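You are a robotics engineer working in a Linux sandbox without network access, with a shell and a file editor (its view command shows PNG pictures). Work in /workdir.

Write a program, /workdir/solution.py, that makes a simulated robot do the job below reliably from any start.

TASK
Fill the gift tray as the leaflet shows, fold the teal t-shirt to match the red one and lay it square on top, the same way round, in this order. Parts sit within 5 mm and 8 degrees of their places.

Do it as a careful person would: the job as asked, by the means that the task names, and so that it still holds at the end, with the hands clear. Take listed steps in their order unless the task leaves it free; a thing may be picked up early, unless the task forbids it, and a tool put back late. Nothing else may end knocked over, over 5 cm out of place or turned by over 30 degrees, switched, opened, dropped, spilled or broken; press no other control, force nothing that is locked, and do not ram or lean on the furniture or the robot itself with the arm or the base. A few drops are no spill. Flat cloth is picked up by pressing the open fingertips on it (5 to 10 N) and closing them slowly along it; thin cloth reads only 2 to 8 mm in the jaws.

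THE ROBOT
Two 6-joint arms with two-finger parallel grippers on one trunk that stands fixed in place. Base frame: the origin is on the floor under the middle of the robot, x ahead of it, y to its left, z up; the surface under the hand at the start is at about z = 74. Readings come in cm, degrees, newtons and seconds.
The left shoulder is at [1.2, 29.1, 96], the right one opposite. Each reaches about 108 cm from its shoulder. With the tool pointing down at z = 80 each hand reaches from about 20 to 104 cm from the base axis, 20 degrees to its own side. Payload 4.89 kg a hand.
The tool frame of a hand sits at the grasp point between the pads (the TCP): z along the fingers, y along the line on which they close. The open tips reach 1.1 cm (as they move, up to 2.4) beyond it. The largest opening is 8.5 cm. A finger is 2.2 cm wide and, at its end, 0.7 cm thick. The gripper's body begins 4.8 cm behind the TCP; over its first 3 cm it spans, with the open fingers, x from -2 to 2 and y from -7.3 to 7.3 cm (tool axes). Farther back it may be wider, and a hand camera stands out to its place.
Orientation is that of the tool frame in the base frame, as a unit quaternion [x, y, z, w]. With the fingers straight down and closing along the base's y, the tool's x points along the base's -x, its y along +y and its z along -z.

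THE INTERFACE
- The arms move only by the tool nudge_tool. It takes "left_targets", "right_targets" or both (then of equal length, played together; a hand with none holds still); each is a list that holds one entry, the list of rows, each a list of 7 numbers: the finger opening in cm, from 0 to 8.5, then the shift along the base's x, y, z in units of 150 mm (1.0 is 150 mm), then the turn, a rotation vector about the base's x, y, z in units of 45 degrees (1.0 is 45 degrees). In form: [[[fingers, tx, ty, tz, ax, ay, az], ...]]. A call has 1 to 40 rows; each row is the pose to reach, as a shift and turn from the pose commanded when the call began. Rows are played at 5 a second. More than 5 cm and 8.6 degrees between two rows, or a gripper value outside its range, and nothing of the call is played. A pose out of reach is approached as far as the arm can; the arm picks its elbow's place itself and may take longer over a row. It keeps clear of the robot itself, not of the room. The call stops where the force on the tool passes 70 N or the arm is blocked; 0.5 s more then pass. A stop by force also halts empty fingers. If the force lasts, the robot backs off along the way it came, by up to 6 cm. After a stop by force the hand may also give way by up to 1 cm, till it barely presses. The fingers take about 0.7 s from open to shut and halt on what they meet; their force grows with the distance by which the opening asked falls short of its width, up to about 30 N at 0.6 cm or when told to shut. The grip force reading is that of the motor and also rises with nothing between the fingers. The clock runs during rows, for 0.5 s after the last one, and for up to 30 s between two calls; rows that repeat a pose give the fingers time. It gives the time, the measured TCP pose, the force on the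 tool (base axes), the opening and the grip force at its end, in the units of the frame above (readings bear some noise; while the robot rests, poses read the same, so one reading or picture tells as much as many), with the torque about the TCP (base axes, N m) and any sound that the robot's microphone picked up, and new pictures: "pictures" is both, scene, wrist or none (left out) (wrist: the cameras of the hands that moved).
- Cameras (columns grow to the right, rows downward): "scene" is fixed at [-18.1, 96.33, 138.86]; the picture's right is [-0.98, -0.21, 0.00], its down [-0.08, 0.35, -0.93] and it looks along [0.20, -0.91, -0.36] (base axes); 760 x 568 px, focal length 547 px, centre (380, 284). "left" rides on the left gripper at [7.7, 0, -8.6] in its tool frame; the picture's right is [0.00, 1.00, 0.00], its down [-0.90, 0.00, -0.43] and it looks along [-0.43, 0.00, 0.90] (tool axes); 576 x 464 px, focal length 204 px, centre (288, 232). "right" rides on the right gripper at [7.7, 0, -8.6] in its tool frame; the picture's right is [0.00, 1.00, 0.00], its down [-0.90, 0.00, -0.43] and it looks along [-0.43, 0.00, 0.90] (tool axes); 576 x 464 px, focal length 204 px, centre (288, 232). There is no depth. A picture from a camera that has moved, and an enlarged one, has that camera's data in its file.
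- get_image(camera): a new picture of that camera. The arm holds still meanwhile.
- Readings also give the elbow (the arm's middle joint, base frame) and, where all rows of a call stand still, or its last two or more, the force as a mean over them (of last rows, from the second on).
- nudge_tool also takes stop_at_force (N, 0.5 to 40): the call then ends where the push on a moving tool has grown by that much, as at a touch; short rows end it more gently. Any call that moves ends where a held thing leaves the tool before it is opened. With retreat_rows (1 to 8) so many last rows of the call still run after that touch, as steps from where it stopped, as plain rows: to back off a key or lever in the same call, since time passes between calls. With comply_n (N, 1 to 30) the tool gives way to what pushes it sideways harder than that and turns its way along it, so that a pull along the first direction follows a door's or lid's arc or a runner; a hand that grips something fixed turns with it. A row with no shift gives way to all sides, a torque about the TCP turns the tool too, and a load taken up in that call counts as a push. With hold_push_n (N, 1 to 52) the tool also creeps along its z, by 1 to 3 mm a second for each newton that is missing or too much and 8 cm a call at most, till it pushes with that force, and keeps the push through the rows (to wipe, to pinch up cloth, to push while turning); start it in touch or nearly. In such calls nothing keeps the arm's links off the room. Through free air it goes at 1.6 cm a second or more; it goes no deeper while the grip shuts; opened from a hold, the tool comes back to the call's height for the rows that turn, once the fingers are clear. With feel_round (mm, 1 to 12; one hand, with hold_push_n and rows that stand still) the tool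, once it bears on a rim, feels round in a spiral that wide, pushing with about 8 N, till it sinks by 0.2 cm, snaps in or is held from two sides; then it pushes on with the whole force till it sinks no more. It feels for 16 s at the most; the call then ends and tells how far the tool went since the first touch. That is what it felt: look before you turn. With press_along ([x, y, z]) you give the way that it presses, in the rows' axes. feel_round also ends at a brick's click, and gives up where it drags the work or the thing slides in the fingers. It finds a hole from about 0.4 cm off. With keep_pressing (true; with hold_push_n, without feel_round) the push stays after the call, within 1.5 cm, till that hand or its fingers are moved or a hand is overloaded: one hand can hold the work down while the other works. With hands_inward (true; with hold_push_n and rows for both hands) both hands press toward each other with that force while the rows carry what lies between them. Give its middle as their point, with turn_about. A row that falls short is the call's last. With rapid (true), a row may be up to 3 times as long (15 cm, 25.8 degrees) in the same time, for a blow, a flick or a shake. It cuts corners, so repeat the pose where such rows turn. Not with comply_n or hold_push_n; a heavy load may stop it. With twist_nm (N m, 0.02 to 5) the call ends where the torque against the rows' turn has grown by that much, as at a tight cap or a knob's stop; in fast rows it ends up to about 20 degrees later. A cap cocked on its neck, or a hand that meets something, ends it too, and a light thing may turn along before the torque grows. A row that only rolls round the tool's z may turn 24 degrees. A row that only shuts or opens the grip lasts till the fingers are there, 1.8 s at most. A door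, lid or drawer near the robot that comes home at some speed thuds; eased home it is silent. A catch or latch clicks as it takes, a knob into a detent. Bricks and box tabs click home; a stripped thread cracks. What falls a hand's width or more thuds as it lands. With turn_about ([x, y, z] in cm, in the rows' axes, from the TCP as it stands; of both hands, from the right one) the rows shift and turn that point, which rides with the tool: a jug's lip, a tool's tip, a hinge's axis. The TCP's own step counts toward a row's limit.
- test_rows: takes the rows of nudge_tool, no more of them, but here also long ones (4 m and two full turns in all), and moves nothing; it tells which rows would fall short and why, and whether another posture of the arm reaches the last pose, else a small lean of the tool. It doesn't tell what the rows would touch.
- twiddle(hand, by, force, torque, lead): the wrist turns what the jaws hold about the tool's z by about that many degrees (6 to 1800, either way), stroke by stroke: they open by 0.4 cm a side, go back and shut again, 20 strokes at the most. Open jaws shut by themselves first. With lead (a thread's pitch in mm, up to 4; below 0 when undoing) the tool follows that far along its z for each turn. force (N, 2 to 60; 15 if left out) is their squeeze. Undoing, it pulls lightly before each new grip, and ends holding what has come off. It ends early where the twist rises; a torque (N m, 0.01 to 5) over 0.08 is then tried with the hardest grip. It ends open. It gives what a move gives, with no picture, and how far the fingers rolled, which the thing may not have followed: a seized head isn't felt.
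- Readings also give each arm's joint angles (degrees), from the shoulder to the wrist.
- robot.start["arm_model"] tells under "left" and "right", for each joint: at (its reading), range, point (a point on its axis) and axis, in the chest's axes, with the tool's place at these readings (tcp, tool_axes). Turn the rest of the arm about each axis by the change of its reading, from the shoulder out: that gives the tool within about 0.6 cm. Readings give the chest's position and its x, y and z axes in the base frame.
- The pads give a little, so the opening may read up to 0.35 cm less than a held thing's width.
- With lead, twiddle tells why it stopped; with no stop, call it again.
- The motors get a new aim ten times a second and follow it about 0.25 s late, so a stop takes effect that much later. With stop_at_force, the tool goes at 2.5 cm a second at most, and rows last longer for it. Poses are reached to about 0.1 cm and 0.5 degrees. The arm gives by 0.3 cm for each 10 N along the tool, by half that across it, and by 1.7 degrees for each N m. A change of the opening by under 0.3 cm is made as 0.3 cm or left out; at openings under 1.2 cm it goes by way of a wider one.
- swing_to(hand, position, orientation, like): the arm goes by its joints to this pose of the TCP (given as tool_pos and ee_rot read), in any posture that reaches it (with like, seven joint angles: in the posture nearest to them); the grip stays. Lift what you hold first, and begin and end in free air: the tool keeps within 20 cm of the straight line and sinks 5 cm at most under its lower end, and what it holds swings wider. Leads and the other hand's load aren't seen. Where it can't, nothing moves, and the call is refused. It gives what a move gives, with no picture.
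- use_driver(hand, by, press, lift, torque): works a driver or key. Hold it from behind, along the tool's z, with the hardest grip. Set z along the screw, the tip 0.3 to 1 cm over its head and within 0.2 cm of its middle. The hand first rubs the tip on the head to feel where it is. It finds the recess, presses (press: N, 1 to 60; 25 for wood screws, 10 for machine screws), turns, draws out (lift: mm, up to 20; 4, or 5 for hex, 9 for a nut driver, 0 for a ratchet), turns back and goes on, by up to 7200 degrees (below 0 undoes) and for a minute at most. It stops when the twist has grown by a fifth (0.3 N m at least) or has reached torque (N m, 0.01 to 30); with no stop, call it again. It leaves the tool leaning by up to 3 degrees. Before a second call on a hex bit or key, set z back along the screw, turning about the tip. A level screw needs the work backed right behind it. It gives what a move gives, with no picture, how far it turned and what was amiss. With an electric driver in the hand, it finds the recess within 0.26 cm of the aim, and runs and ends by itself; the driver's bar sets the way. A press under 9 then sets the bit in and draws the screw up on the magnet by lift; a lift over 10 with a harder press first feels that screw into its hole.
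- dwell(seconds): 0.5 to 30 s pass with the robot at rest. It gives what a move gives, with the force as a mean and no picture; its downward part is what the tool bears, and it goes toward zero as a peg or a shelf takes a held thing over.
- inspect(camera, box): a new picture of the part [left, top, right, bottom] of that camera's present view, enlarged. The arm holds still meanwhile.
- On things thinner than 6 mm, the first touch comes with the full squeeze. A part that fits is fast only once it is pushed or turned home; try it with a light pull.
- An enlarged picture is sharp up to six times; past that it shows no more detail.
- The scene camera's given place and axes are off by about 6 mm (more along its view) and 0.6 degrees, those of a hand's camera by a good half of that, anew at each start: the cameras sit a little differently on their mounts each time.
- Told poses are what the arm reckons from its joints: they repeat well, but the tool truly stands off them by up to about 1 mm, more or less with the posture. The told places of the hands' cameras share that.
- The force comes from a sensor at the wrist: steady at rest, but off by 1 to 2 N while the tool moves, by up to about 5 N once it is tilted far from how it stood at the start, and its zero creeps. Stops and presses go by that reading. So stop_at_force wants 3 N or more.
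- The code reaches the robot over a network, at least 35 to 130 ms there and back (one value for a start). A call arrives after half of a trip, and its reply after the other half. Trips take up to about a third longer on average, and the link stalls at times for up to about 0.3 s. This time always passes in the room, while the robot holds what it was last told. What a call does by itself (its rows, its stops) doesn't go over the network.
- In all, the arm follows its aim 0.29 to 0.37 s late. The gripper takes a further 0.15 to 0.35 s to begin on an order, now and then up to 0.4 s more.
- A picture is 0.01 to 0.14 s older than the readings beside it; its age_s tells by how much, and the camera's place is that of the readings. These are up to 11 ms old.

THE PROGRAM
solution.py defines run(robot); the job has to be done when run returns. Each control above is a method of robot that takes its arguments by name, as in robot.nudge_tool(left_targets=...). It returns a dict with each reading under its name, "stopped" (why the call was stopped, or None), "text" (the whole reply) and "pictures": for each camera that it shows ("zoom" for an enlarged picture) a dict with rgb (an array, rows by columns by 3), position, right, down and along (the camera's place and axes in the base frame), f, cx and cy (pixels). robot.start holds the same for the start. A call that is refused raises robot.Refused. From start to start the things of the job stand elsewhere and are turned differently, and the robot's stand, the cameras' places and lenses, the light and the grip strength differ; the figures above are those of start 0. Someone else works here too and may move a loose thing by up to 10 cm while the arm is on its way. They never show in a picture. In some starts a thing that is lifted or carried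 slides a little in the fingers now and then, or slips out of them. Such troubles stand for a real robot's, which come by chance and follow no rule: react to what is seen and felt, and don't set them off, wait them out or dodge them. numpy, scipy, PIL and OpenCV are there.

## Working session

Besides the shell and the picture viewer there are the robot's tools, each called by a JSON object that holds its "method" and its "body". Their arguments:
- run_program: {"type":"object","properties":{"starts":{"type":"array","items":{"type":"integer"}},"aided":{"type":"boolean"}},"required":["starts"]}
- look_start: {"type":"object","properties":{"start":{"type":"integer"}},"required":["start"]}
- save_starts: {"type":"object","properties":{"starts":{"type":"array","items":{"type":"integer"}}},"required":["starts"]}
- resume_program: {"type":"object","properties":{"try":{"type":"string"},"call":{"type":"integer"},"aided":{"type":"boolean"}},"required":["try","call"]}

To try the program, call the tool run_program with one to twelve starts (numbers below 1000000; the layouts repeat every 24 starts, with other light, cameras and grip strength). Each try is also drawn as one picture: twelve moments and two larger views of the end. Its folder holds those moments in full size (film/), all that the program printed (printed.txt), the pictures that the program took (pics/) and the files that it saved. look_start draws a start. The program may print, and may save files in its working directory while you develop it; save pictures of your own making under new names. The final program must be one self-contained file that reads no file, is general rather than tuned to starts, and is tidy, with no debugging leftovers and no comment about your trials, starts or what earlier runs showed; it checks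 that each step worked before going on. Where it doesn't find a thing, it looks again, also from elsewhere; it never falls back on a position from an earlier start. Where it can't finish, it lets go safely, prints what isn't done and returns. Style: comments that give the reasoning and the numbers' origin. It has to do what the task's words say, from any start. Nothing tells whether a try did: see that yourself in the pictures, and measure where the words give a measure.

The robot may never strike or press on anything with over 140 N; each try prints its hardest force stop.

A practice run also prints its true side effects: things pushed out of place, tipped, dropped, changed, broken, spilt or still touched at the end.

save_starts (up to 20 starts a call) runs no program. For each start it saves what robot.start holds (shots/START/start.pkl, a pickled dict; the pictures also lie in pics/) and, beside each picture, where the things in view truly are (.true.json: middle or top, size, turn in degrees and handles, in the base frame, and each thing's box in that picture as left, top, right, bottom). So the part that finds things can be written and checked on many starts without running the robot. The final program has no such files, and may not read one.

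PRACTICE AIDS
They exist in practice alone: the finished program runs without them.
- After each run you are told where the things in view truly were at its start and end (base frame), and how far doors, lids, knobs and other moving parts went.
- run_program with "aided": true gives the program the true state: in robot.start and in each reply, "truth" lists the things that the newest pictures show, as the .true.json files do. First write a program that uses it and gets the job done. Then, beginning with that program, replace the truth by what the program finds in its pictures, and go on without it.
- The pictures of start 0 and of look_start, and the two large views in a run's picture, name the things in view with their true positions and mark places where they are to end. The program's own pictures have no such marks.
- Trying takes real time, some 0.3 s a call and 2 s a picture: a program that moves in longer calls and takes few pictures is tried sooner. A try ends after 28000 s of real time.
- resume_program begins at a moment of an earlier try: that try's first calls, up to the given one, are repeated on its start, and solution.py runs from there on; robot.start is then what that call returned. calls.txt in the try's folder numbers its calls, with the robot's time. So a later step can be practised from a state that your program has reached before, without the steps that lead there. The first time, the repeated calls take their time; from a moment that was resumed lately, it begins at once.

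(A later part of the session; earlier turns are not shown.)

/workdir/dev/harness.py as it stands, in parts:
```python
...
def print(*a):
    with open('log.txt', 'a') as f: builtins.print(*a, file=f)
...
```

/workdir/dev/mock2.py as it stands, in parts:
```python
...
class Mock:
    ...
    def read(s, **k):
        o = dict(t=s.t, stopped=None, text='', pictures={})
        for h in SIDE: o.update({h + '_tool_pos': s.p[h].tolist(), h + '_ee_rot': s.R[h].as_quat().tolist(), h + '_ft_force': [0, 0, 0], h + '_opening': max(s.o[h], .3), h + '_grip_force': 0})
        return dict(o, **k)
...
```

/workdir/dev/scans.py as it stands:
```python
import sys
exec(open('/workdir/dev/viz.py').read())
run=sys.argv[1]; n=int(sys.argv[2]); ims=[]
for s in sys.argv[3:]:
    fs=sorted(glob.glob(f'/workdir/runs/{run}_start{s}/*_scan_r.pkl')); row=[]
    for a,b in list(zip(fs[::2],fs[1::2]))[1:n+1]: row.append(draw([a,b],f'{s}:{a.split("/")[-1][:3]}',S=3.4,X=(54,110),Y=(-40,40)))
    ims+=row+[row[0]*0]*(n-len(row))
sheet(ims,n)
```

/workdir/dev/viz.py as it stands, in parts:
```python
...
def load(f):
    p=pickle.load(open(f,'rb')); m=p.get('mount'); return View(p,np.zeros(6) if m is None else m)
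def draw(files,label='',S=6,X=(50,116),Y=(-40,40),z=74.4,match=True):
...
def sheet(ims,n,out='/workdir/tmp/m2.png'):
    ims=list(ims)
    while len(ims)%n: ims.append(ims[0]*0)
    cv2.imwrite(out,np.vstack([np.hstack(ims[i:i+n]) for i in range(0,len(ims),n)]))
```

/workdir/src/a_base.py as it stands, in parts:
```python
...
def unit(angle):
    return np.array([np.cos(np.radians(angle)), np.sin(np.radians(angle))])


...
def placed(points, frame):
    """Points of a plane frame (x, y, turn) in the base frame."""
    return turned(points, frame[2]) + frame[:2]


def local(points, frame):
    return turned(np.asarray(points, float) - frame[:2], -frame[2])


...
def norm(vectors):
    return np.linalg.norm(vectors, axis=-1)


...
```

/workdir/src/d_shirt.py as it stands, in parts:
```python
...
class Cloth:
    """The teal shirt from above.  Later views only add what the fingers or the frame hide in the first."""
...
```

View /workdir/tmp/m2.png

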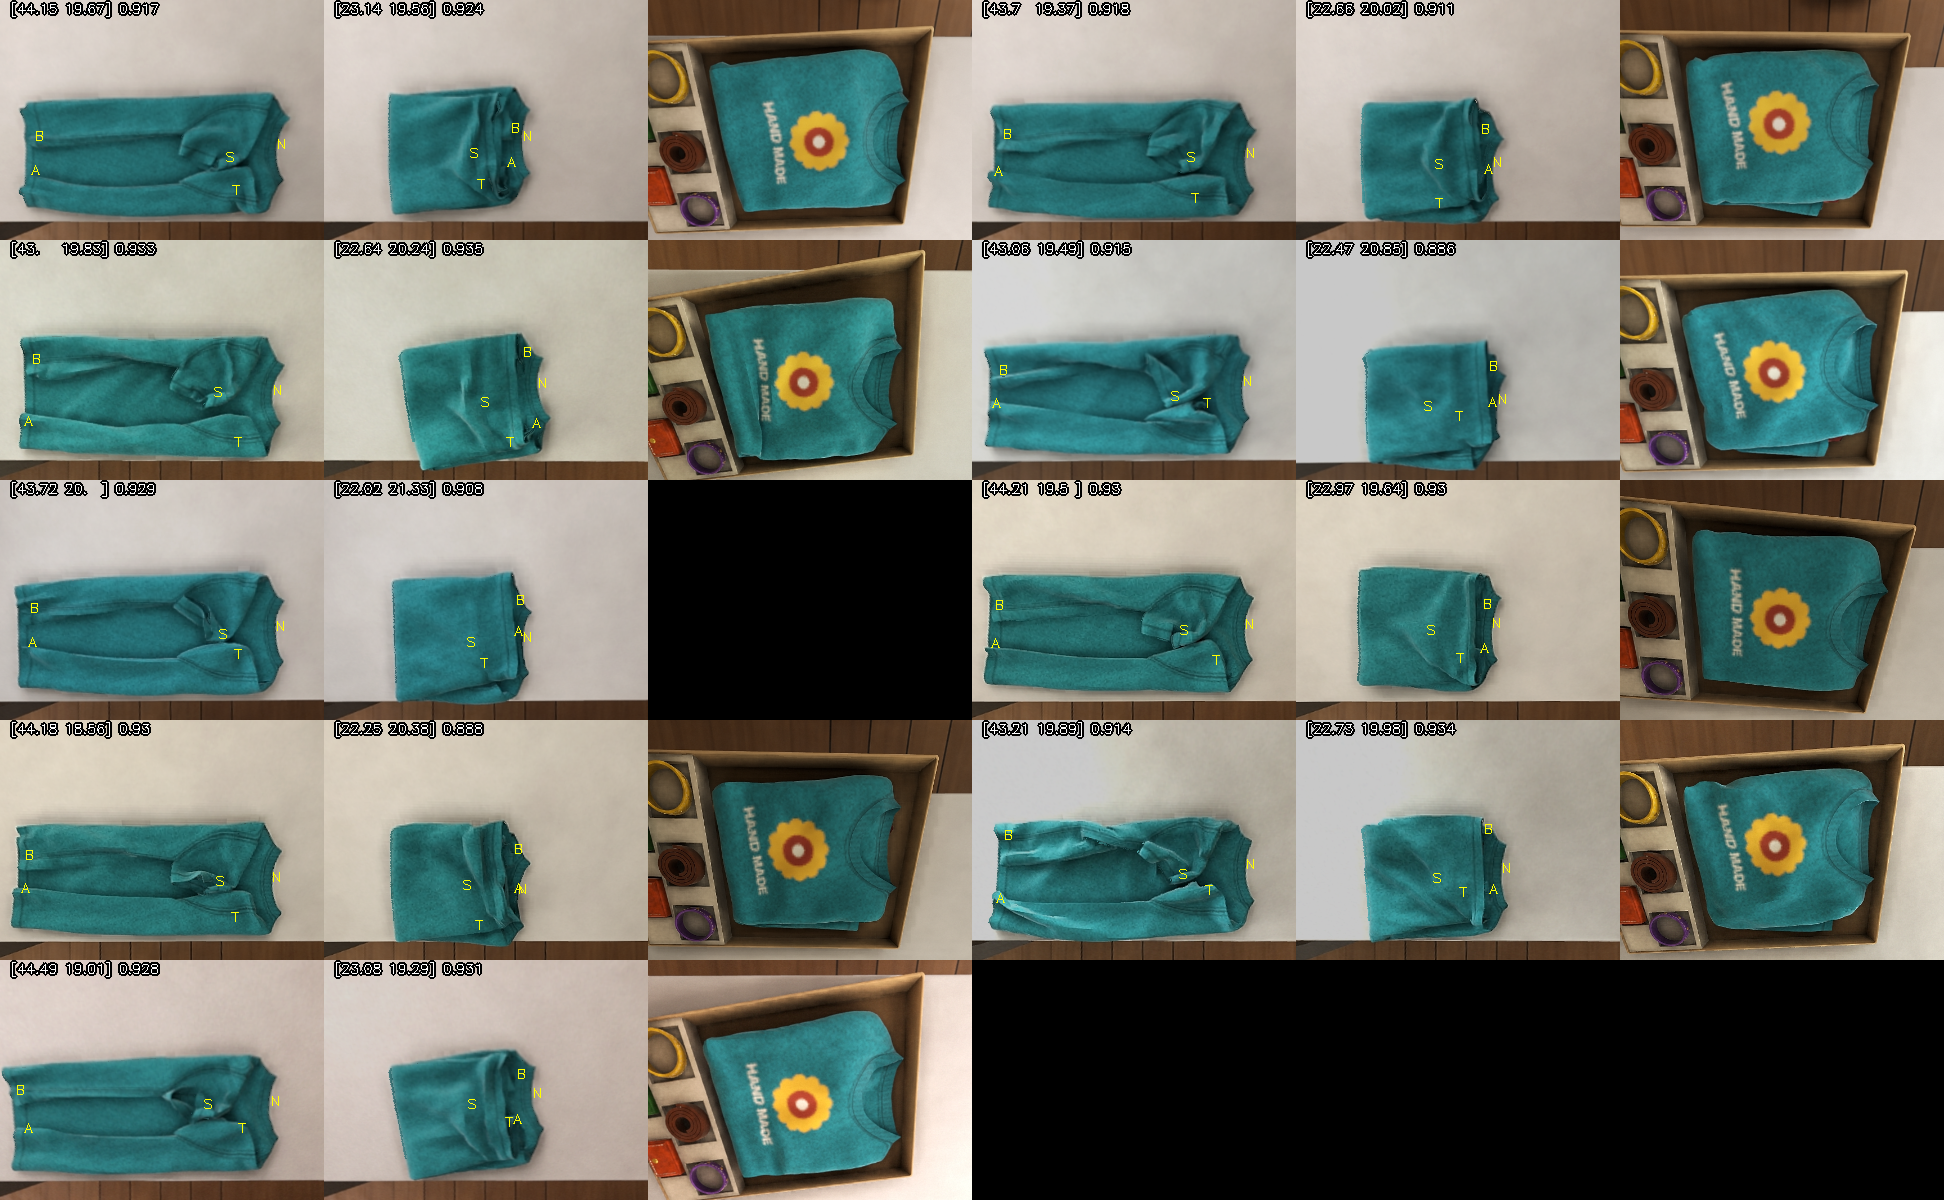

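```bash
cd /workdir; cat > dev/drift.py <<'E'
import re
exec(open('/workdir/dev/viz.py').read())
def teal(f):
    T={t['name']:t for t in pickle.load(open(f,'rb'))['truth']}; t=T['teal t-shirt']; return np.array(t['own_corners']+[t['neck']]),np.array(t['corners'])
for a in sys.argv[1:]:
    run,s=a.split(':'); D=f'/workdir/runs/{run}_start{s}/'; fs=[]; L=open(D+'log.txt').read().split('\n'); st=None; mv=[]
    for i,l in enumerate(L):
        if l.startswith('FILLED'): e=float(re.search(r'\] ([\d.]+) \[',l)[1])
        if '_scan_r' in l: fs.append(D+l.split()[-1]+'.pkl')
        if 'fold_in_half' in l and '| l' in l and 'scan' not in l: mv.append(l)
        if l.startswith('box'):
            fr,size=[np.array(x.split(),float) for x in re.findall(r'\[(.*?)\]',l)]
            if size[0]>35: st=fr,size,teal(fs[-1]); mv=[]
            elif st:
                f0,s0,(P0,C0)=st; P,C=teal(fs[-1]); f=f0.copy(); f[:2]+=unit(f[2])*max(-3.5+s0[0]/2-f[1],0); dx=max(e+.5+s0[1]/2-f[0],0); f[0]+=dx
                p0=local(P0[:,:2],f0); p=local(P[:,:2],f); st=None
                print(a,'turn %.1f->%.1f'%(f0[2],fr[2]),'gap to edge collar %.1f hem %.1f'%tuple(placed([(-s0[0]/2+4,s0[1]/2),(s0[0]/2,s0[1]/2-1)],f0)[:,0]-e),'dx %.1f'%dx,'dN',(p-p0)[4],'dS',(p-p0)[2],'dT',(p-p0)[3],'hem dy',(p-p0)[:2,1],'hem x',p[:2,0]+s0[0]/2,'w %.1f->%.1f'%(s0[1],size[1]),[re.findall(r' o(\S+)',m) for m in mv if ' o0' in m][:1])
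E
python3 dev/drift.py 023:{36,37,38,39,40,41,42,43,44,46,47} 024:{48,49,50,51,52,53,55,56,57,59}; grep "fold_in_half" runs/024_start51/log.txt | cut -c1-220 | tail -8
```

```text
023:36 turn 91.2->93.0 gap to edge collar 1.9 hem 2.0 dx 0.0 dN [-1.2 -0.3] dS [-1.2  0.1] dT [-1.  -0.3] hem dy [0.7 0.1] hem x [1.8 2.2] w 17.5->17.5 [['0.32', '0.23']]
023:37 turn 89.8->88.7 gap to edge collar 1.1 hem 2.2 dx 0.0 dN [-0.5  1.3] dS [-0.6  1.1] dT [-0.1  0.9] hem dy [ 0.5 -0.7] hem x [1.8 2. ] w 19.8->20.1 [['0.33', '0.41']]
023:38 turn 92.1->95.3 gap to edge collar 2.8 hem 2.3 dx 0.0 dN [-0.6 -1.6] dS [-1.6 -1.2] dT [-0.8 -1.3] hem dy [ 0.2 -0.4] hem x [1.9 0.8] w 18.4->19.1 [['0.33', '0.33']]
023:39 turn 89.9->89.4 gap to edge collar 1.1 hem 2.2 dx 0.0 dN [-0.4  0.1] dS [-0.7 -0.3] dT [-0.3 -0.4] hem dy [0.7 0.3] hem x [1.6 1.8] w 17.0->17.4 [['0.37', '0.24']]
023:40 turn 91.6->92.9 gap to edge collar 1.8 hem 1.7 dx 0.0 dN [-0.5 -0.6] dS [-1.5 -0.3] dT [-0.6 -0.7] hem dy [-0.2 -0.1] hem x [1.6 1.2] w 16.9->17.4 [['0.39', '0.32']]
023:41 turn 90.6->91.8 gap to edge collar 1.6 hem 2.2 dx 0.0 dN [-0.7  0.6] dS [-1.8  1.1] dT [-0.9  0.5] hem dy [-0.4 -0.4] hem x [1.8 1.4] w 16.9->17.3 [['0.29', '0.29']]
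023:42 turn 90.9->91.0 gap to edge collar 1.7 hem 2.1 dx 0.0 dN [-0.7  1.6] dS [-0.7  1.3] dT [-0.5  1.3] hem dy [0.3 0.3] hem x [1.4 1.5] w 17.4->18.2 [['0.32', '0.28']]
023:43 turn 91.5->91.1 gap to edge collar 1.7 hem 1.7 dx 0.0 dN [-0.8  0.2] dS [-1.   0.2] dT [-0.8  0.2] hem dy [0.1 0.1] hem x [1.5 1.9] w 17.7->18.0 [['0.33', '0.33']]
023:44 turn 92.5->94.5 gap to edge collar 1.7 hem 1.0 dx 0.1 dN [-1.1 -0.7] dS [-0.5  1.6] dT [-1.  -0.8] hem dy [ 2.1 -0.5] hem x [2.  2.6] w 17.9->18.2 [['0.33', '0.35']]
023:46 turn 89.7->92.0 gap to edge collar 1.3 hem 2.5 dx 0.0 dN [-0.5 -1.1] dS [-0.8 -0.6] dT [-0.7 -0.8] hem dy [-0.9  0.3] hem x [1.3 0.8] w 17.9->18.7 [['0.43', '0.32']]
023:47 turn 89.6->89.4 gap to edge collar 0.8 hem 2.0 dx 0.0 dN [-1.   0.4] dS [-1.   0.1] dT [-0.7 -0.1] hem dy [-0.2 -0.4] hem x [0.6 2.7] w 17.4->17.6 [['0.53', '0.44']]
024:48 turn 91.3->93.5 gap to edge collar 1.6 hem 1.7 dx 0.0 dN [-1.  -1.5] dS [-0.8 -1. ] dT [-0.8 -1.4] hem dy [-0.8 -0.7] hem x [2.9 2.3] w 19.7->19.6 [['0.39', '0.36']]
024:48 turn 90.8->89.8 gap to edge collar 1.0 hem 1.4 dx 0.0 dN [-0.5  1.2] dS [-0.6  0.9] dT [0.  0.7] hem dy [ 0.  -0.5] hem x [2.1 2.6] w 19.4->20.0 [['0.36', '0.31']]
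024:49 turn 89.0->98.8 gap to edge collar 0.9 hem 2.6 dx 0.0 dN [-3.3 -0.9] dS [-3.7  1.8] dT [-4.4  0.3] hem dy [-0.3 -1.7] hem x [-1.3  0.5] w 19.8->20.2 [['0.33', '0.33']]
024:50 turn 92.7->91.6 gap to edge collar 1.3 hem 0.5 dx 0.7 dN [-1.2 -1.1] dS [-2.3 -1.3] dT [-1.  -1.1] hem dy [ 1.6 -0.2] hem x [2.1 1.2] w 18.8->18.9 [['0.4', '0.4']]
024:51 turn 90.2->91.3 gap to edge collar 1.5 hem 2.3 dx 0.0 dN [-0.7  2.9] dS [-0.5  1.7] dT [-0.3  2.2] hem dy [-0.  -0.6] hem x [1.4 1.5] w 19.5->20.9 [['0.32', '0.36']]
024:52 turn 92.0->91.8 gap to edge collar 1.5 hem 1.2 dx 0.1 dN [-0.4  1.4] dS [-0.5  0.9] dT [-0.1  1.1] hem dy [-0.9 -0.3] hem x [1.7 1.4] w 20.0->21.3 [['0.36', '0.32']]
024:53 turn 89.0->86.1 gap to edge collar 1.7 hem 3.4 dx 0.0 dN [0.  0.1] dS [-0.1  0.1] dT [ 0.4 -0.1] hem dy [ 0.2 -0.6] hem x [2.6 2.5] w 19.5->19.6 [['0.35', '0.28']]
024:53 turn 89.8->89.7 gap to edge collar 1.2 hem 2.3 dx 0.0 dN [0.2 2.1] dS [-0.1  0.7] dT [0.5 1.4] hem dy [-0.1 -1.1] hem x [1.7 1.9] w 18.6->20.4 [['0.38', '0.28']]
024:55 turn 90.7->93.5 gap to edge collar 0.7 hem 1.2 dx 0.2 dN [-1.5  0.8] dS [-1.3  0.8] dT [-1.2  0.5] hem dy [-0.8 -0.5] hem x [1.3 2.1] w 19.9->20.0 [['0.43', '0.32']]
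024:56 turn 92.1->98.8 gap to edge collar 2.2 hem 1.7 dx 0.0 dN [-1.9 -1.8] dS [-2.1 -0.4] dT [-2.5 -1.3] hem dy [-0.5 -1.5] hem x [2.  1.3] w 19.0->19.3 [['0.32', '0.29']]
024:57 turn 92.1->93.3 gap to edge collar 1.5 hem 1.0 dx 0.2 dN [-0.9 -0.1] dS [-1.1 -0.5] dT [-0.7 -0.3] hem dy [ 0.1 -0.8] hem x [2.7 4.1] w 19.6->19.4 [['0.32', '0.28']]
024:59 turn 90.1->89.7 gap to edge collar 0.9 hem 1.9 dx 0.0 dN [-0.4  1.3] dS [-0.2  0.5] dT [0.3 0.8] hem dy [ 0.6 -0.7] hem x [1.6 2.8] w 18.3->19.2 [['0.32', '0.4']]
#297 t481.8 r3308 scan<scan<fold_in_half<fold | l [66.0, 36.0, 106.1] F[-0.8, -0.4, -0.1] o8.53 g0.0 | r [81.8, -3.0, 108.2] F[-0.6, -1.0, 0.4] o8.48 g0.0 
#299 t483.1 r3311 scan<scan<fold_in_half<fold | l [66.0, 36.0, 106.1] F[-0.5, -0.2, 0.0] o8.53 g0.1 | r [85.5, -10.1, 111.1] F[0.0, -0.3, -0.4] o8.48 g0.0 
#302 t487.1 r3327 pinch<take<fold_in_half<fold | l [81.7, 26.0, 76.5] F[-2.3, -0.3, 8.3] o4.6 g1.4 | r [68.8, 26.1, 76.7] F[-0.1, -0.4, 6.6] o4.51 g0.7 
#303 t488.9 r3358 pinch<take<fold_in_half<fold | l [81.7, 24.0, 76.8] F[-0.9, 3.6, 8.8] o0.32 g29.4 | r [68.6, 24.0, 76.9] F[-0.3, 1.3, 4.0] o0.36 g29.6 
#304 t490.8 r3392 fold_in_half<fold<run | l [81.6, 36.0, 78.0] F[-0.4, -0.6, -0.4] o0.32 g29.5 | r [68.4, 35.8, 77.6] F[-0.6, -1.0, -0.6] o0.36 g29.5 
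#305 t494.6 r3451 fold_over<fold_in_half<fold | l [82.3, 1.1, 78.4] F[-0.9, 0.9, 0.7] o0.32 g29.7 | r [69.2, 1.0, 78.0] F[-0.1, -0.5, 0.8] o0.36 g29.2 
#306 t497.4 r3486 release<fold_over<fold_in_half<fold | l [82.2, -3.4, 86.2] F[-0.3, -0.5, -0.1] o3.0 g0.2 | r [69.3, -3.5, 85.9] F[0.2, 0.0, -0.2] o2.96 g0.1 
```

```bash
cd /workdir; python3 dev/flip.py 023:{36,37,38,39,40,41,42,43,44,46,47} | cut -c1-200; grep "put_in_tray" runs/024_start49/log.txt | grep -v "slide_tray\|scan\|insert" | cut -c1-220 | tail -8;  grep "put_in_tray" runs/024_start57/log.txt | grep -v "slide_tray\|scan\|insert" | cut -c1-220 | tail -8; python3 dev/scans.py 024 9 54 58 49 50
```

```text
023:36 strip hem -1.1 N -0.3 | table hem -0.1 N 0.1 fold slant -0.6 | tray hem -0.4 N -0.9 fold 0.1 | dAB [ 0.5 -1. ] dN -1.0 scissor 0.7 turn 93.3 92.0 ['0.64', '0.61']
023:37 strip hem -0.7 N -1.0 | table hem -1.4 N -0.3 fold slant -0.0 | tray hem -1.5 N 0.2 fold 0.2 | dAB [ 0.4 -0.5] dN 0.5 scissor -0.5 turn 89.9 88.0 ['0.78', '0.52']
023:38 strip hem -0.8 N 0.2 | table hem -0.0 N -0.5 fold slant -0.7 | tray hem -0.4 N -2.3 fold 0.1 | dAB [ 0.5 -1.2] dN -1.8 scissor 1.4 turn 94.7 94.0 ['0.59', '0.41']
023:39 strip hem -0.4 N -1.1 | table hem 0.6 N -0.5 fold slant -0.8 | tray hem 1.5 N -0.9 fold 0.7 | dAB [ 2.1 -0.2] dN -0.4 scissor 1.4 turn 90.0 89.0 ['0.65', '0.54']
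023:40 strip hem -0.3 N -0.2 | table hem -0.1 N -0.3 fold slant -0.1 | tray hem 0.1 N -1.1 fold 0.2 | dAB [ 0.9 -0.5] dN -0.7 scissor 1.0 turn 92.7 92.0 ['0.85', '0.6']
023:41 strip hem -0.0 N -0.2 | table hem -0.4 N 0.4 fold slant -0.1 | tray hem 0.0 N 1.0 fold 0.3 | dAB [ 2.  -1.1] dN 0.6 scissor -0.2 turn 91.8 91.0 ['0.76', '0.61']
023:42 strip hem -1.0 N -1.1 | table hem -1.2 N -0.1 fold slant -0.5 | tray hem -1.6 N -1.8 fold 0.2 | dAB [ 0.3 -1.2] dN -1.7 scissor 1.3 turn 91.3 90.0 ['0.72', '0.48']
023:43 strip hem -0.5 N -0.0 | table hem -0.3 N 0.3 fold slant 0.1 | tray hem 0.7 N 1.5 fold 0.3 | dAB [ 2.5 -0.6] dN 1.2 scissor -0.3 turn 92.0 90.0 ['0.73', '0.77']
023:44 strip hem -1.8 N -1.1 | table hem -0.5 N -1.2 fold slant -0.1 | tray hem -2.5 N -2.7 fold -0.2 | dAB [-0.6 -3.5] dN -1.5 scissor -0.5 turn 94.5 93.0 ['0.68', '0.48']
023:46 strip hem -1.1 N -1.0 | table hem -0.6 N -1.3 fold slant -0.1 | tray hem -0.7 N -1.4 fold -0.0 | dAB [ 1.2 -1.4] dN -0.1 scissor -0.0 turn 91.8 92.0 ['0.68', '0.65']
023:47 strip hem 0.6 N -0.2 | table hem 0.4 N 0.4 fold slant -0.1 | tray hem -0.6 N 0.2 fold -0.1 | dAB [-0.9 -1.3] dN -0.2 scissor -0.9 turn 90.2 89.0 ['0.71', '0.67']
#362 t604.8 r4315 pinch<take<put_in_tray<fold | l [81.1, 15.4, 76.8] F[-0.6, -0.5, 9.8] o4.65 g2.0 | r [65.1, 12.9, 77.0] F[-0.6, -0.6, 12.8] o4.59 g2.3 
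#363 t607.3 r4369 pinch<take<put_in_tray<fold | l [81.4, 13.3, 77.1] F[-0.5, 1.2, 12.5] o0.75 g27.9 | r [65.3, 10.8, 77.2] F[0.3, 3.5, 13.8] o0.57 g30.9 
#364 t612.5 r4482 put_in_tray<fold<run | l [85.9, -28.7, 80.2] F[0.4, 1.3, 1.4] o0.63 g24.7 | r [71.1, -32.0, 80.6] F[1.6, 1.6, 1.1] o0.51 g30.8 
#365 t616.5 r4554 release<put_in_tray<fold<run | l [86.0, -30.3, 81.2] F[0.4, 0.3, -2.8] o3.0 g0.2 | r [71.6, -35.2, 81.5] F[0.6, 0.9, 0.1] o3.0 g0.1  left hand out of reach, approached as far as the arm can: row 5 (row 
#366 t619.4 r4604 withdraw<put_in_tray<fold<run | r [66.0, -36.0, 106.0] F[1.4, 1.1, -0.1] o8.52 g0.2 
#367 t623.9 r4629 withdraw<put_in_tray<fold<run | l [65.9, 36.0, 104.8] F[0.8, 0.1, 0.3] o8.52 g0.1 
#268 t421.5 r2816 pinch<take<put_in_tray<fold | l [76.7, 18.3, 76.7] F[-0.5, -0.8, 11.0] o4.6 g2.7 | r [62.4, 17.2, 76.9] F[-0.2, 0.3, 7.3] o4.52 g1.4 
#269 t423.2 r2854 pinch<take<put_in_tray<fold | l [76.9, 16.3, 77.1] F[-0.7, 5.1, 16.6] o0.64 g43.0 | r [62.4, 15.2, 77.2] F[0.7, 3.7, 9.8] o0.56 g43.0 
#270 t429.1 r2988 put_in_tray<fold<run | l [77.8, -28.4, 80.8] F[-1.7, 1.5, 1.8] o0.6 g42.8 | r [64.1, -30.1, 80.7] F[1.7, 0.1, -0.2] o0.52 g42.6 
#271 t432.7 r3020 release<put_in_tray<fold<run | l [77.9, -31.5, 88.6] F[-1.2, 0.7, 0.5] o3.0 g0.0 | r [64.2, -33.3, 88.6] F[0.7, -0.3, -0.2] o3.0 g0.1 
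#272 t434.7 r3022 withdraw<put_in_tray<fold<run | r [65.9, -36.1, 106.1] F[-0.6, -0.6, -0.6] o8.52 g0.0 
#273 t438.7 r3026 withdraw<put_in_tray<fold<run | l [65.8, 36.0, 106.0] F[-0.2, 0.2, -0.7] o8.52 g0.1 
```

View /workdir/tmp/m2.png

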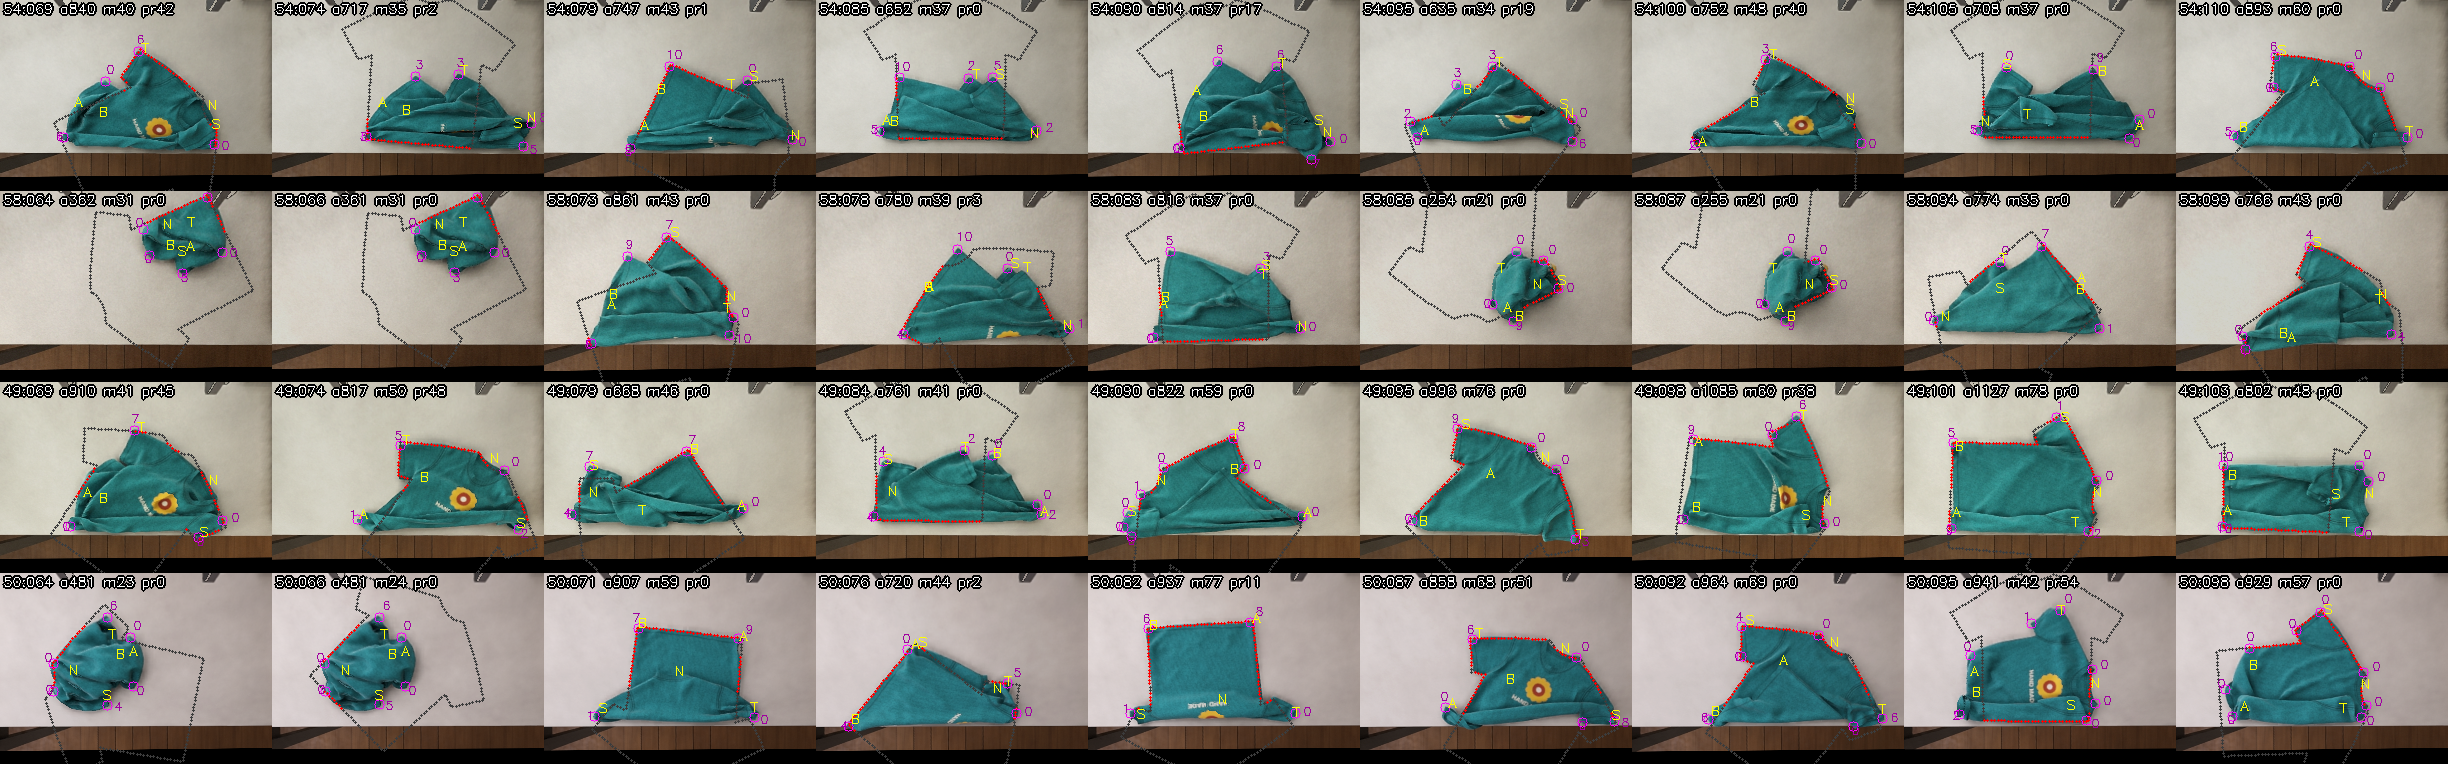

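```bash
cd /workdir; grep -m1 "release<put_in_tray" runs/024_start49/log.txt | cut -c150-; grep -n -A22 -m1 "^FIRST" runs/024_start54/log.txt | cut -c1-190; cat > dev/shakes.py <<'E'
import re
exec(open('/workdir/dev/viz.py').read())
def truth(f):
    t=[t for t in pickle.load(open(f,'rb'))['truth'] if t['name']=='teal t-shirt']
    return np.array(t[0]['own_corners']+[t[0]['neck']]) if t else None
def who(P,p):
    if P is None: return '?'
    d=norm(P[:,:2]-p); return ''.join('ABSTN'[k] for k in np.argsort(d) if d[k]<5.5) or '-'
for a in sys.argv[1:]:
    run,s=a.split(':'); D=f'/workdir/runs/{run}_start{s}/'; o=''; P=None; first=None
    for l in open(D+'log.txt'):
        if '_scan_r' in l or '_lowest_corner_' in l: f=D+l.split()[-1]+'.pkl'; P=truth(f)
        if l.startswith('SCAN'): area=float(l.split()[2])
        if l.startswith('SIDE'):
            o+=f" -> m{l.split()[1]} a{area:.0f} {'OK' if '[(' in l else ''}" if first else ''; first=None
        if l.startswith(('FIRST','TOP')): first=l; o+=f"\n{s} {l[0]} "+who(P,np.array(re.search(r'\[(.*?)\]',l)[1].split(),float))+(' o'+l.split()[-1] if l[0]=='T' else '')
        m=re.findall(r'\| . \[(.*?)\] F\[.*?\] o(0\S+)',l)
        if m and 'pinch<take<take_corner' in l: o+=' o'+m[0][1]
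        if m and 'pinch<lowest' in l: o+=' , '+who(P,np.array(eval(m[0][0]))[:2])+' o'+m[0][1]
        if l.startswith('plain gap'): o+=' =%.0f'%float(l.split()[-1])
    print(o[1:])
E
python3 dev/shakes.py 023:{36..47} 024:{48..59} | grep -v '^$' | awk '{printf "%-62s", $0; if (NR%2==0) print ""}'
```

```text
  left hand out of reach, approached as far as the arm can: row 5 (row 5: joint 3 at its end (1 is at the shoulder); short by 1.6 cm and 0.0 degrees)
202:FIRST left [69.53 21.39]
203-#164 t240.6 r1111 pinch<take<take_corner<shake_out | l [70.1, 20.3, 76.3] F[0.1, -1.5, 8.6] o4.6 g1.2 
204-#165 t242.3 r1134 pinch<take<take_corner<shake_out | l [70.9, 18.3, 76.6] F[-1.4, 1.7, 7.9] o0.36 g37.2 
205-#166 t246.4 r1191 lowest_corner<shake_out<g | l [80.1, -6.8, 137.2] F[0.9, 0.8, -0.7] o0.36 g37.3 | r [66.1, -36.0, 106.0] F[0.5, -0.4, 0.1] o8.48 g0.0 
206-#167 t248.8 r1217 lowest_corner<shake_out<g | l [80.1, -6.7, 137.2] F[0.6, 0.4, -0.4] o0.36 g36.8 
207-#168 t254.3 r1289 lowest_corner<shake_out<g | l [80.6, 30.2, 96.1] F[0.6, 0.1, 0.2] o0.33 g37.2 | r [86.9, -14.0, 104.0] F[0.9, 0.1, 0.2] o8.48 g0.0 
208-#169 pic 071_lowest_corner_r
209-#170 test every row is in reach
210-#171 t257.0 r1321 pinch<lowest_corner<shake_out<g | r [81.7, -1.8, 76.6] F[-1.7, 0.3, 10.8] o4.56 g2.1 
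211-#172 t259.4 r1354 pinch<lowest_corner<shake_out<g | r [81.2, 0.3, 76.9] F[1.0, 0.1, 10.2] o0.33 g24.8 
212-#173 t262.3 r1394 stretch<shake_out<g | l [88.2, 18.2, 115.6] F[0.7, 0.2, -0.3] o0.36 g36.6 | r [88.2, -18.3, 115.7] F[1.2, 1.3, -0.4] o0.29 g24.2 
213-#174 t265.3 r1436 stretch<shake_out<g | l [88.2, 23.0, 115.7] F[0.9, -2.0, -0.1] o0.36 g36.6 | r [88.1, -23.1, 115.7] F[0.9, 3.7, -0.6] o0.29 g23.6 stopped in row 7 (left hand): the forc
214-plain gap 44.27850036669483
215-#175 t266.8 r1449 fling<lay_plainly<shake_out | l [74.2, 22.6, 113.6] F[1.4, -1.3, -0.2] o0.36 g36.8 | r [74.2, -22.6, 113.8] F[0.8, 3.1, -0.5] o0.29 g23.8 
216-#176 t268.6 r1470 fling<lay_plainly<shake_out | l [95.1, 22.5, 91.6] F[0.8, -1.1, 0.0] o0.36 g37.1 | r [95.1, -22.5, 91.8] F[0.6, 3.3, -0.8] o0.29 g23.6 
217-#177 t270.7 r1489 fling<lay_plainly<shake_out | l [72.7, 22.4, 80.1] F[1.2, -1.5, 0.0] o0.36 g37.2 | r [72.8, -22.4, 80.2] F[0.9, 2.4, -0.1] o0.29 g23.6 
218-#178 pic 072_lay_plainly_l
219-#179 pic 073_lay_plainly_r
220-far tip [93.95  7.83]
221-#180 t272.5 r1515 lay_plainly<shake_out<g | l [72.3, 14.7, 77.9] F[0.2, -1.4, 0.3] o0.36 g36.9 | r [72.3, -29.6, 78.0] F[0.7, 2.3, 0.2] o0.29 g23.9 
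222-#181 t276.2 r1567 release<lay_plainly<shake_out<g | l [72.3, 19.3, 86.0] F[0.0, -0.1, -0.2] o3.04 g0.1 | r [72.3, -34.2, 85.9] F[0.5, -0.2, 0.1] o3.0 g0.0 
223-#182 t278.8 r1574 scan<scan<lay_out<fold | l [66.0, 36.1, 106.1] F[0.0, -0.3, 0.0] o8.52 g0.0 | r [81.7, -3.0, 108.2] F[0.5, -0.4, -0.2] o8.52 g0.1 
224-#183 pic 074_scan_r
36 T SAB o0.2 , T o0.29 , B o0.2 =51 -> m63 a781              36 F S o0.23 , A o0.23 =53 -> m65 a1010 OK                    
37 T - o0.7 , BNS o0.78 , A o0.3 =43 -> m66 a781              37 F T o0.3 , B o0.37 =48 -> m78 a1007 OK                     
37 T NTS o0.07 -> m26 a478                                    37 T S o0.41 , A o0.41 , SN o0.22 =42 -> m57 a833 OK          
38 T TA o0.41 , ASB o0.3 , T o0.22 =53 -> m68 a870 OK         39 T AT o0.2 , B o0.27 , - o0.44 =48 -> m41 a738              
39 F TN o0.27 , B o0.41 =50 -> m66 a838 OK                    40 T - o0.55 , BSNA o0.44 , A o0.37 =46 -> m59 a842           
40 F T o0.23 , B o0.39 =51 -> m79 a1067 OK                    41 T SAB o0.22 , T o0.4 , B o0.43 =41 -> m39 a679             
41 F B o0.22 , T o0.29 =51 -> m78 a978 OK                     42 T TA o0.16 -> m26 a362                                     
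42 T AT o0.24 , SAB o0.24 , S o0.4 =48 -> m49 a874            42 F A o0.28 , S o0.44 =50 -> m79 a865                        
42 F T o0.24 , B o0.36 =48 -> m60 a922 OK                     43 T AS o0.15 , AS o0.35 , T o0.64 =19 -> m33 a492            
43 F A o0.35 , N o0.33 =48 -> m37 a704                        43 F N o0.29 , B o0.35 =47 -> m36 a782                        
43 F - o0.35 , N o0.35 =44 -> m37 a732                        43 T - o0.24 , - o0.33 , T o0.24 =48 -> m41 a809              
43 F S o0.29 , A o0.24 =54 -> m65 a944                        43 F T o0.24 , B o0.29 =50 -> m77 a1031 OK                    
44 T ASB o0.59 , A o0.35 , NS o0.35 =44 -> m35 a545           44 F S o0.29 , A o0.24 =51 -> m68 a868 OK                     
45 T AS o0.16 , A o0.43 , N o0.43 =43 -> m45 a701             45 F T o0.23 , B o0.32 =50 -> m49 a796                        
45 F S o0.32 , TN o0.4 =47 -> m45 a921                        45 F A o0.29 , S o0.49 =49 -> m65 a796                        
45 T - o0.36 , B o0.43 , N o0.52 =40 -> m46 a784              45 F B o0.32 , T o0.59 =46 -> m43 a793                        
45 F - o0.43 , B o0.4 =46 -> m59 a796                         46 T SAB o0.2 , A o0.32 , N o0.32 =47 -> m53 a773             
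46 F T o0.24 , - o0.29 =47 -> m74 a1047 OK                    47 T SAB o0.21 , AB o0.4 , B o0.27 =50 -> m42 a749            
47 F - o0.27 , B o0.27 =48 -> m49 a787                        47 F - o0.36 , B o0.23 =46 -> m48 a807                        
47 F T o0.27 , - o0.44 =42 -> m44 a804                        47 F T o0.32 , B o0.48 =46 -> m46 a840                        
47 F S o0.27 , AT o0.4 =50 -> m80 a1045 OK                    48 T TA o0.31 , AB o0.39 , NS o0.44 =40 -> m60 a731 OK        
48 F A o0.29 , N o0.36 =47 -> m41 a580                        48 F N o0.36 , - o0.73 =37 -> m66 a857 OK                     
48 T - o0.6 -> m25 a313                                       48 T S o0.39 , T o0.68 , B o0.31 =48 -> m69 a1030 OK          
48 T S o0.65 -> m24 a337                                      49 T TA o0.21 , AS o0.39 , N o0.36 =41 -> m41 a910            
49 F S o0.63 , A o0.33 =43 -> m50 a817                        49 F A o0.33 , NS o0.45 =46 -> m46 a668                       
49 F - o0.33 , A o0.36 =46 -> m41 a761                        49 T - o0.45 , NS o0.27 , A o0.36 =50 -> m59 a822             
49 F T o0.27 , B o0.48 =50 -> m76 a996 OK                     50 T TA o0.4 -> m24 a481                                      
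50 F - o0.29 , S o0.32 =43 -> m59 a907                        50 F B o0.29 , - o0.47 =46 -> m44 a720                        
50 T B o0.22 , T o0.32 , S o0.47 =45 -> m77 a937              50 F A o0.25 , S o0.32 =49 -> m68 a858                        
50 F T o0.29 , B o0.47 =50 -> m69 a964 OK                     50 F S o0.25 , A o0.36 =52 -> m71 a903 OK                     
51 T TA o0.21 , ABS o0.32 , N o0.67 =36 -> m47 a662           51 F BA o0.23 , S o0.48 =45 -> m42 a974                       
51 F S o0.36 , A o0.23 =51 -> m63 a887 OK                     51 T STA o0.21 -> m29 a391                                    
51 T TS o0.23 , A o0.36 , S o0.4 =50 -> m62 a965              51 F T o0.36 , B o0.36 =50 -> m85 a1057 OK                    
52 T TA o0.6 , BT o0.24 , TS o0.56 =36 -> m38 a665            52 F B o0.24 , N o0.8 =38 -> m60 a803 OK                      
52 T S o0.69 , T o0.41 , S o0.41 =46 -> m78 a1023             52 F B o0.28 , T o0.24 =51 -> m72 a899 OK                     
53 T TA o0.21 , ASB o0.35 , NS o0.73 =41 -> m41 a521          53 F T o0.28 , S o0.24 =47 -> m99 a1098 OK                    
53 T S o0.28 -> m36 a445                                      53 T T o0.24 , A o0.45 , S o0.32 =46 -> m76 a1074             
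53 F T o0.24 , BS o0.28 =52 -> m82 a1039 OK                   53 T S o0.66 -> m23 a340                                      
54 T TA o0.2 , AB o0.33 , SN o0.75 =40 -> m40 a840            54 F - o0.36 , SN o0.33 =44 -> m35 a717                       
54 F NS o0.2 , A o0.33 =46 -> m43 a747                        54 T - o0.44 , N o0.44 , BA o0.36 =41 -> m37 a652             
54 F - o0.2 , NS o0.44 =43 -> m37 a814                        54 F - o0.44 , A o0.4 =44 -> m34 a635                         
54 F - o0.36 , A o0.4 =47 -> m48 a752                         54 F A o0.33 , N o0.6 =45 -> m37 a708                         
54 F B o0.29 , T o0.33 =50 -> m60 a893 OK                     55 T TA o0.24 -> m34 a383                                     
55 T TA o0.2 , BAS o0.32 , T o0.32 =46 -> m65 a875 OK         55 T S o0.41 -> m24 a399                                      
55 T - o0.2 , A o0.41 , N o0.36 =38 -> m62 a949               56 T TA o0.49 , BA o0.4 , N o0.4 =40 -> m38 a508              
56 F BA o0.23 , N o0.32 =45 -> m80 a986 OK                    56 T S o0.72 -> m23 a290                                      
56 T T o0.23 , AT o0.59 , NS o0.72 =37 -> m35 a646            56 F - o0.49 , - o0.4 =43 -> m40 a685                         
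56 F - o0.29 , - o0.36 =42 -> m41 a649                        57 T TA o0.32 , SBA o0.36 , N o0.24 =42 -> m39 a610           
57 F T o0.24 , B o0.4 =44 -> m56 a787                         57 F S o0.2 , AT o0.36 =51 -> m71 a1034 OK                    
57 T S o0.4 -> m19 a319                                       57 T NST o0.68 , BA o0.4 , - o0.36 =47 -> m48 a744            
57 F A o0.32 , S o0.4 =45 -> m42 a837                         57 T - o0.2 , A o0.28 , S o0.44 =47 -> m42 a702               
58 T TA o0.48 -> m31 a361                                     58 T TA o0.4 , ASB o0.43 , - o0.4 =37 -> m43 a861             
58 F - o0.29 , NT o0.53 =43 -> m39 a780                       58 F - o0.29 , N o0.6 =40 -> m37 a816                         
58 T - o0.36 -> m21 a255                                      58 T N o0.68 , NT o0.43 , - o0.32 =45 -> m35 a774             
58 F - o0.32 , N o0.65 =42 -> m43 a766                        58 T T o0.6 , AB o0.53 , N o0.65 =43 -> m48 a546              
58 F - o0.4 , - o0.32 =47 -> m40 a695                         59 T TA o0.4 , AB o0.6 , N o0.29 =41 -> m33 a567              
59 F AB o0.32 , S o0.36 =50 -> m68 a969                       59 F T o0.32 , BS o0.36 =51 -> m66 a975 OK                    
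59 T S o0.48 -> m22 a315                                      59 T S o0.6 , A o0.32 , N o0.48 =45 -> m43 a780               
59 F S o0.24 , A o0.29 =51 -> m70 a840                        59 F T o0.32 , BS o0.36 =47 -> m77 a1031                      
```

```bash
cd /workdir; cat > dev/corn.py <<'E'
import re,os
exec(open('/workdir/dev/viz.py').read())
data=[]
for D in sorted(glob.glob('/workdir/runs/02[234]_start*/')):
    fs=[]; e=None
    for l in open(D+'log.txt'):
        if l.startswith('FILLED'): e=float(re.search(r'\] ([\d.]+) \[',l)[1])
        if '_scan_r' in l: fs.append(D+l.split()[-1]+'.pkl')
        if l.startswith('SIDE') and '[(' not in l:
            V=[load(f) for f in fs[-2:]]; t=[t for t in V[0].picture['truth'] if t['name']=='teal t-shirt']
            c=Cloth(V)
            if c.area<450 or not t: continue
            data.append(dict(name=D[-12:-1]+':'+fs[-2].split('/')[-1][:3],files=fs[-2:],edge=e,P=np.array(t[0]['own_corners']+[t[0]['neck']]),m=int(l.split()[1])))
pickle.dump(data,open('/workdir/tmp/corn.pkl','wb')); print(len(data))
E
python3 dev/corn.py; cat > dev/corn2.py <<'E'
exec(open('/workdir/dev/viz.py').read())
data=[d for d in pickle.load(open('/workdir/tmp/corn.pkl','rb')) if d['m']<=52]
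print(len(data)); k=int(sys.argv[1])
sheet([draw(d['files'],d['name'][2:3]+d['name'][-6:],S=4.6,X=(d['edge']-3,d['edge']+38),Y=(-33,33)) for d in data[k:k+42]],6)
E
python3 dev/corn2.py 38
```

```text
105
71
```

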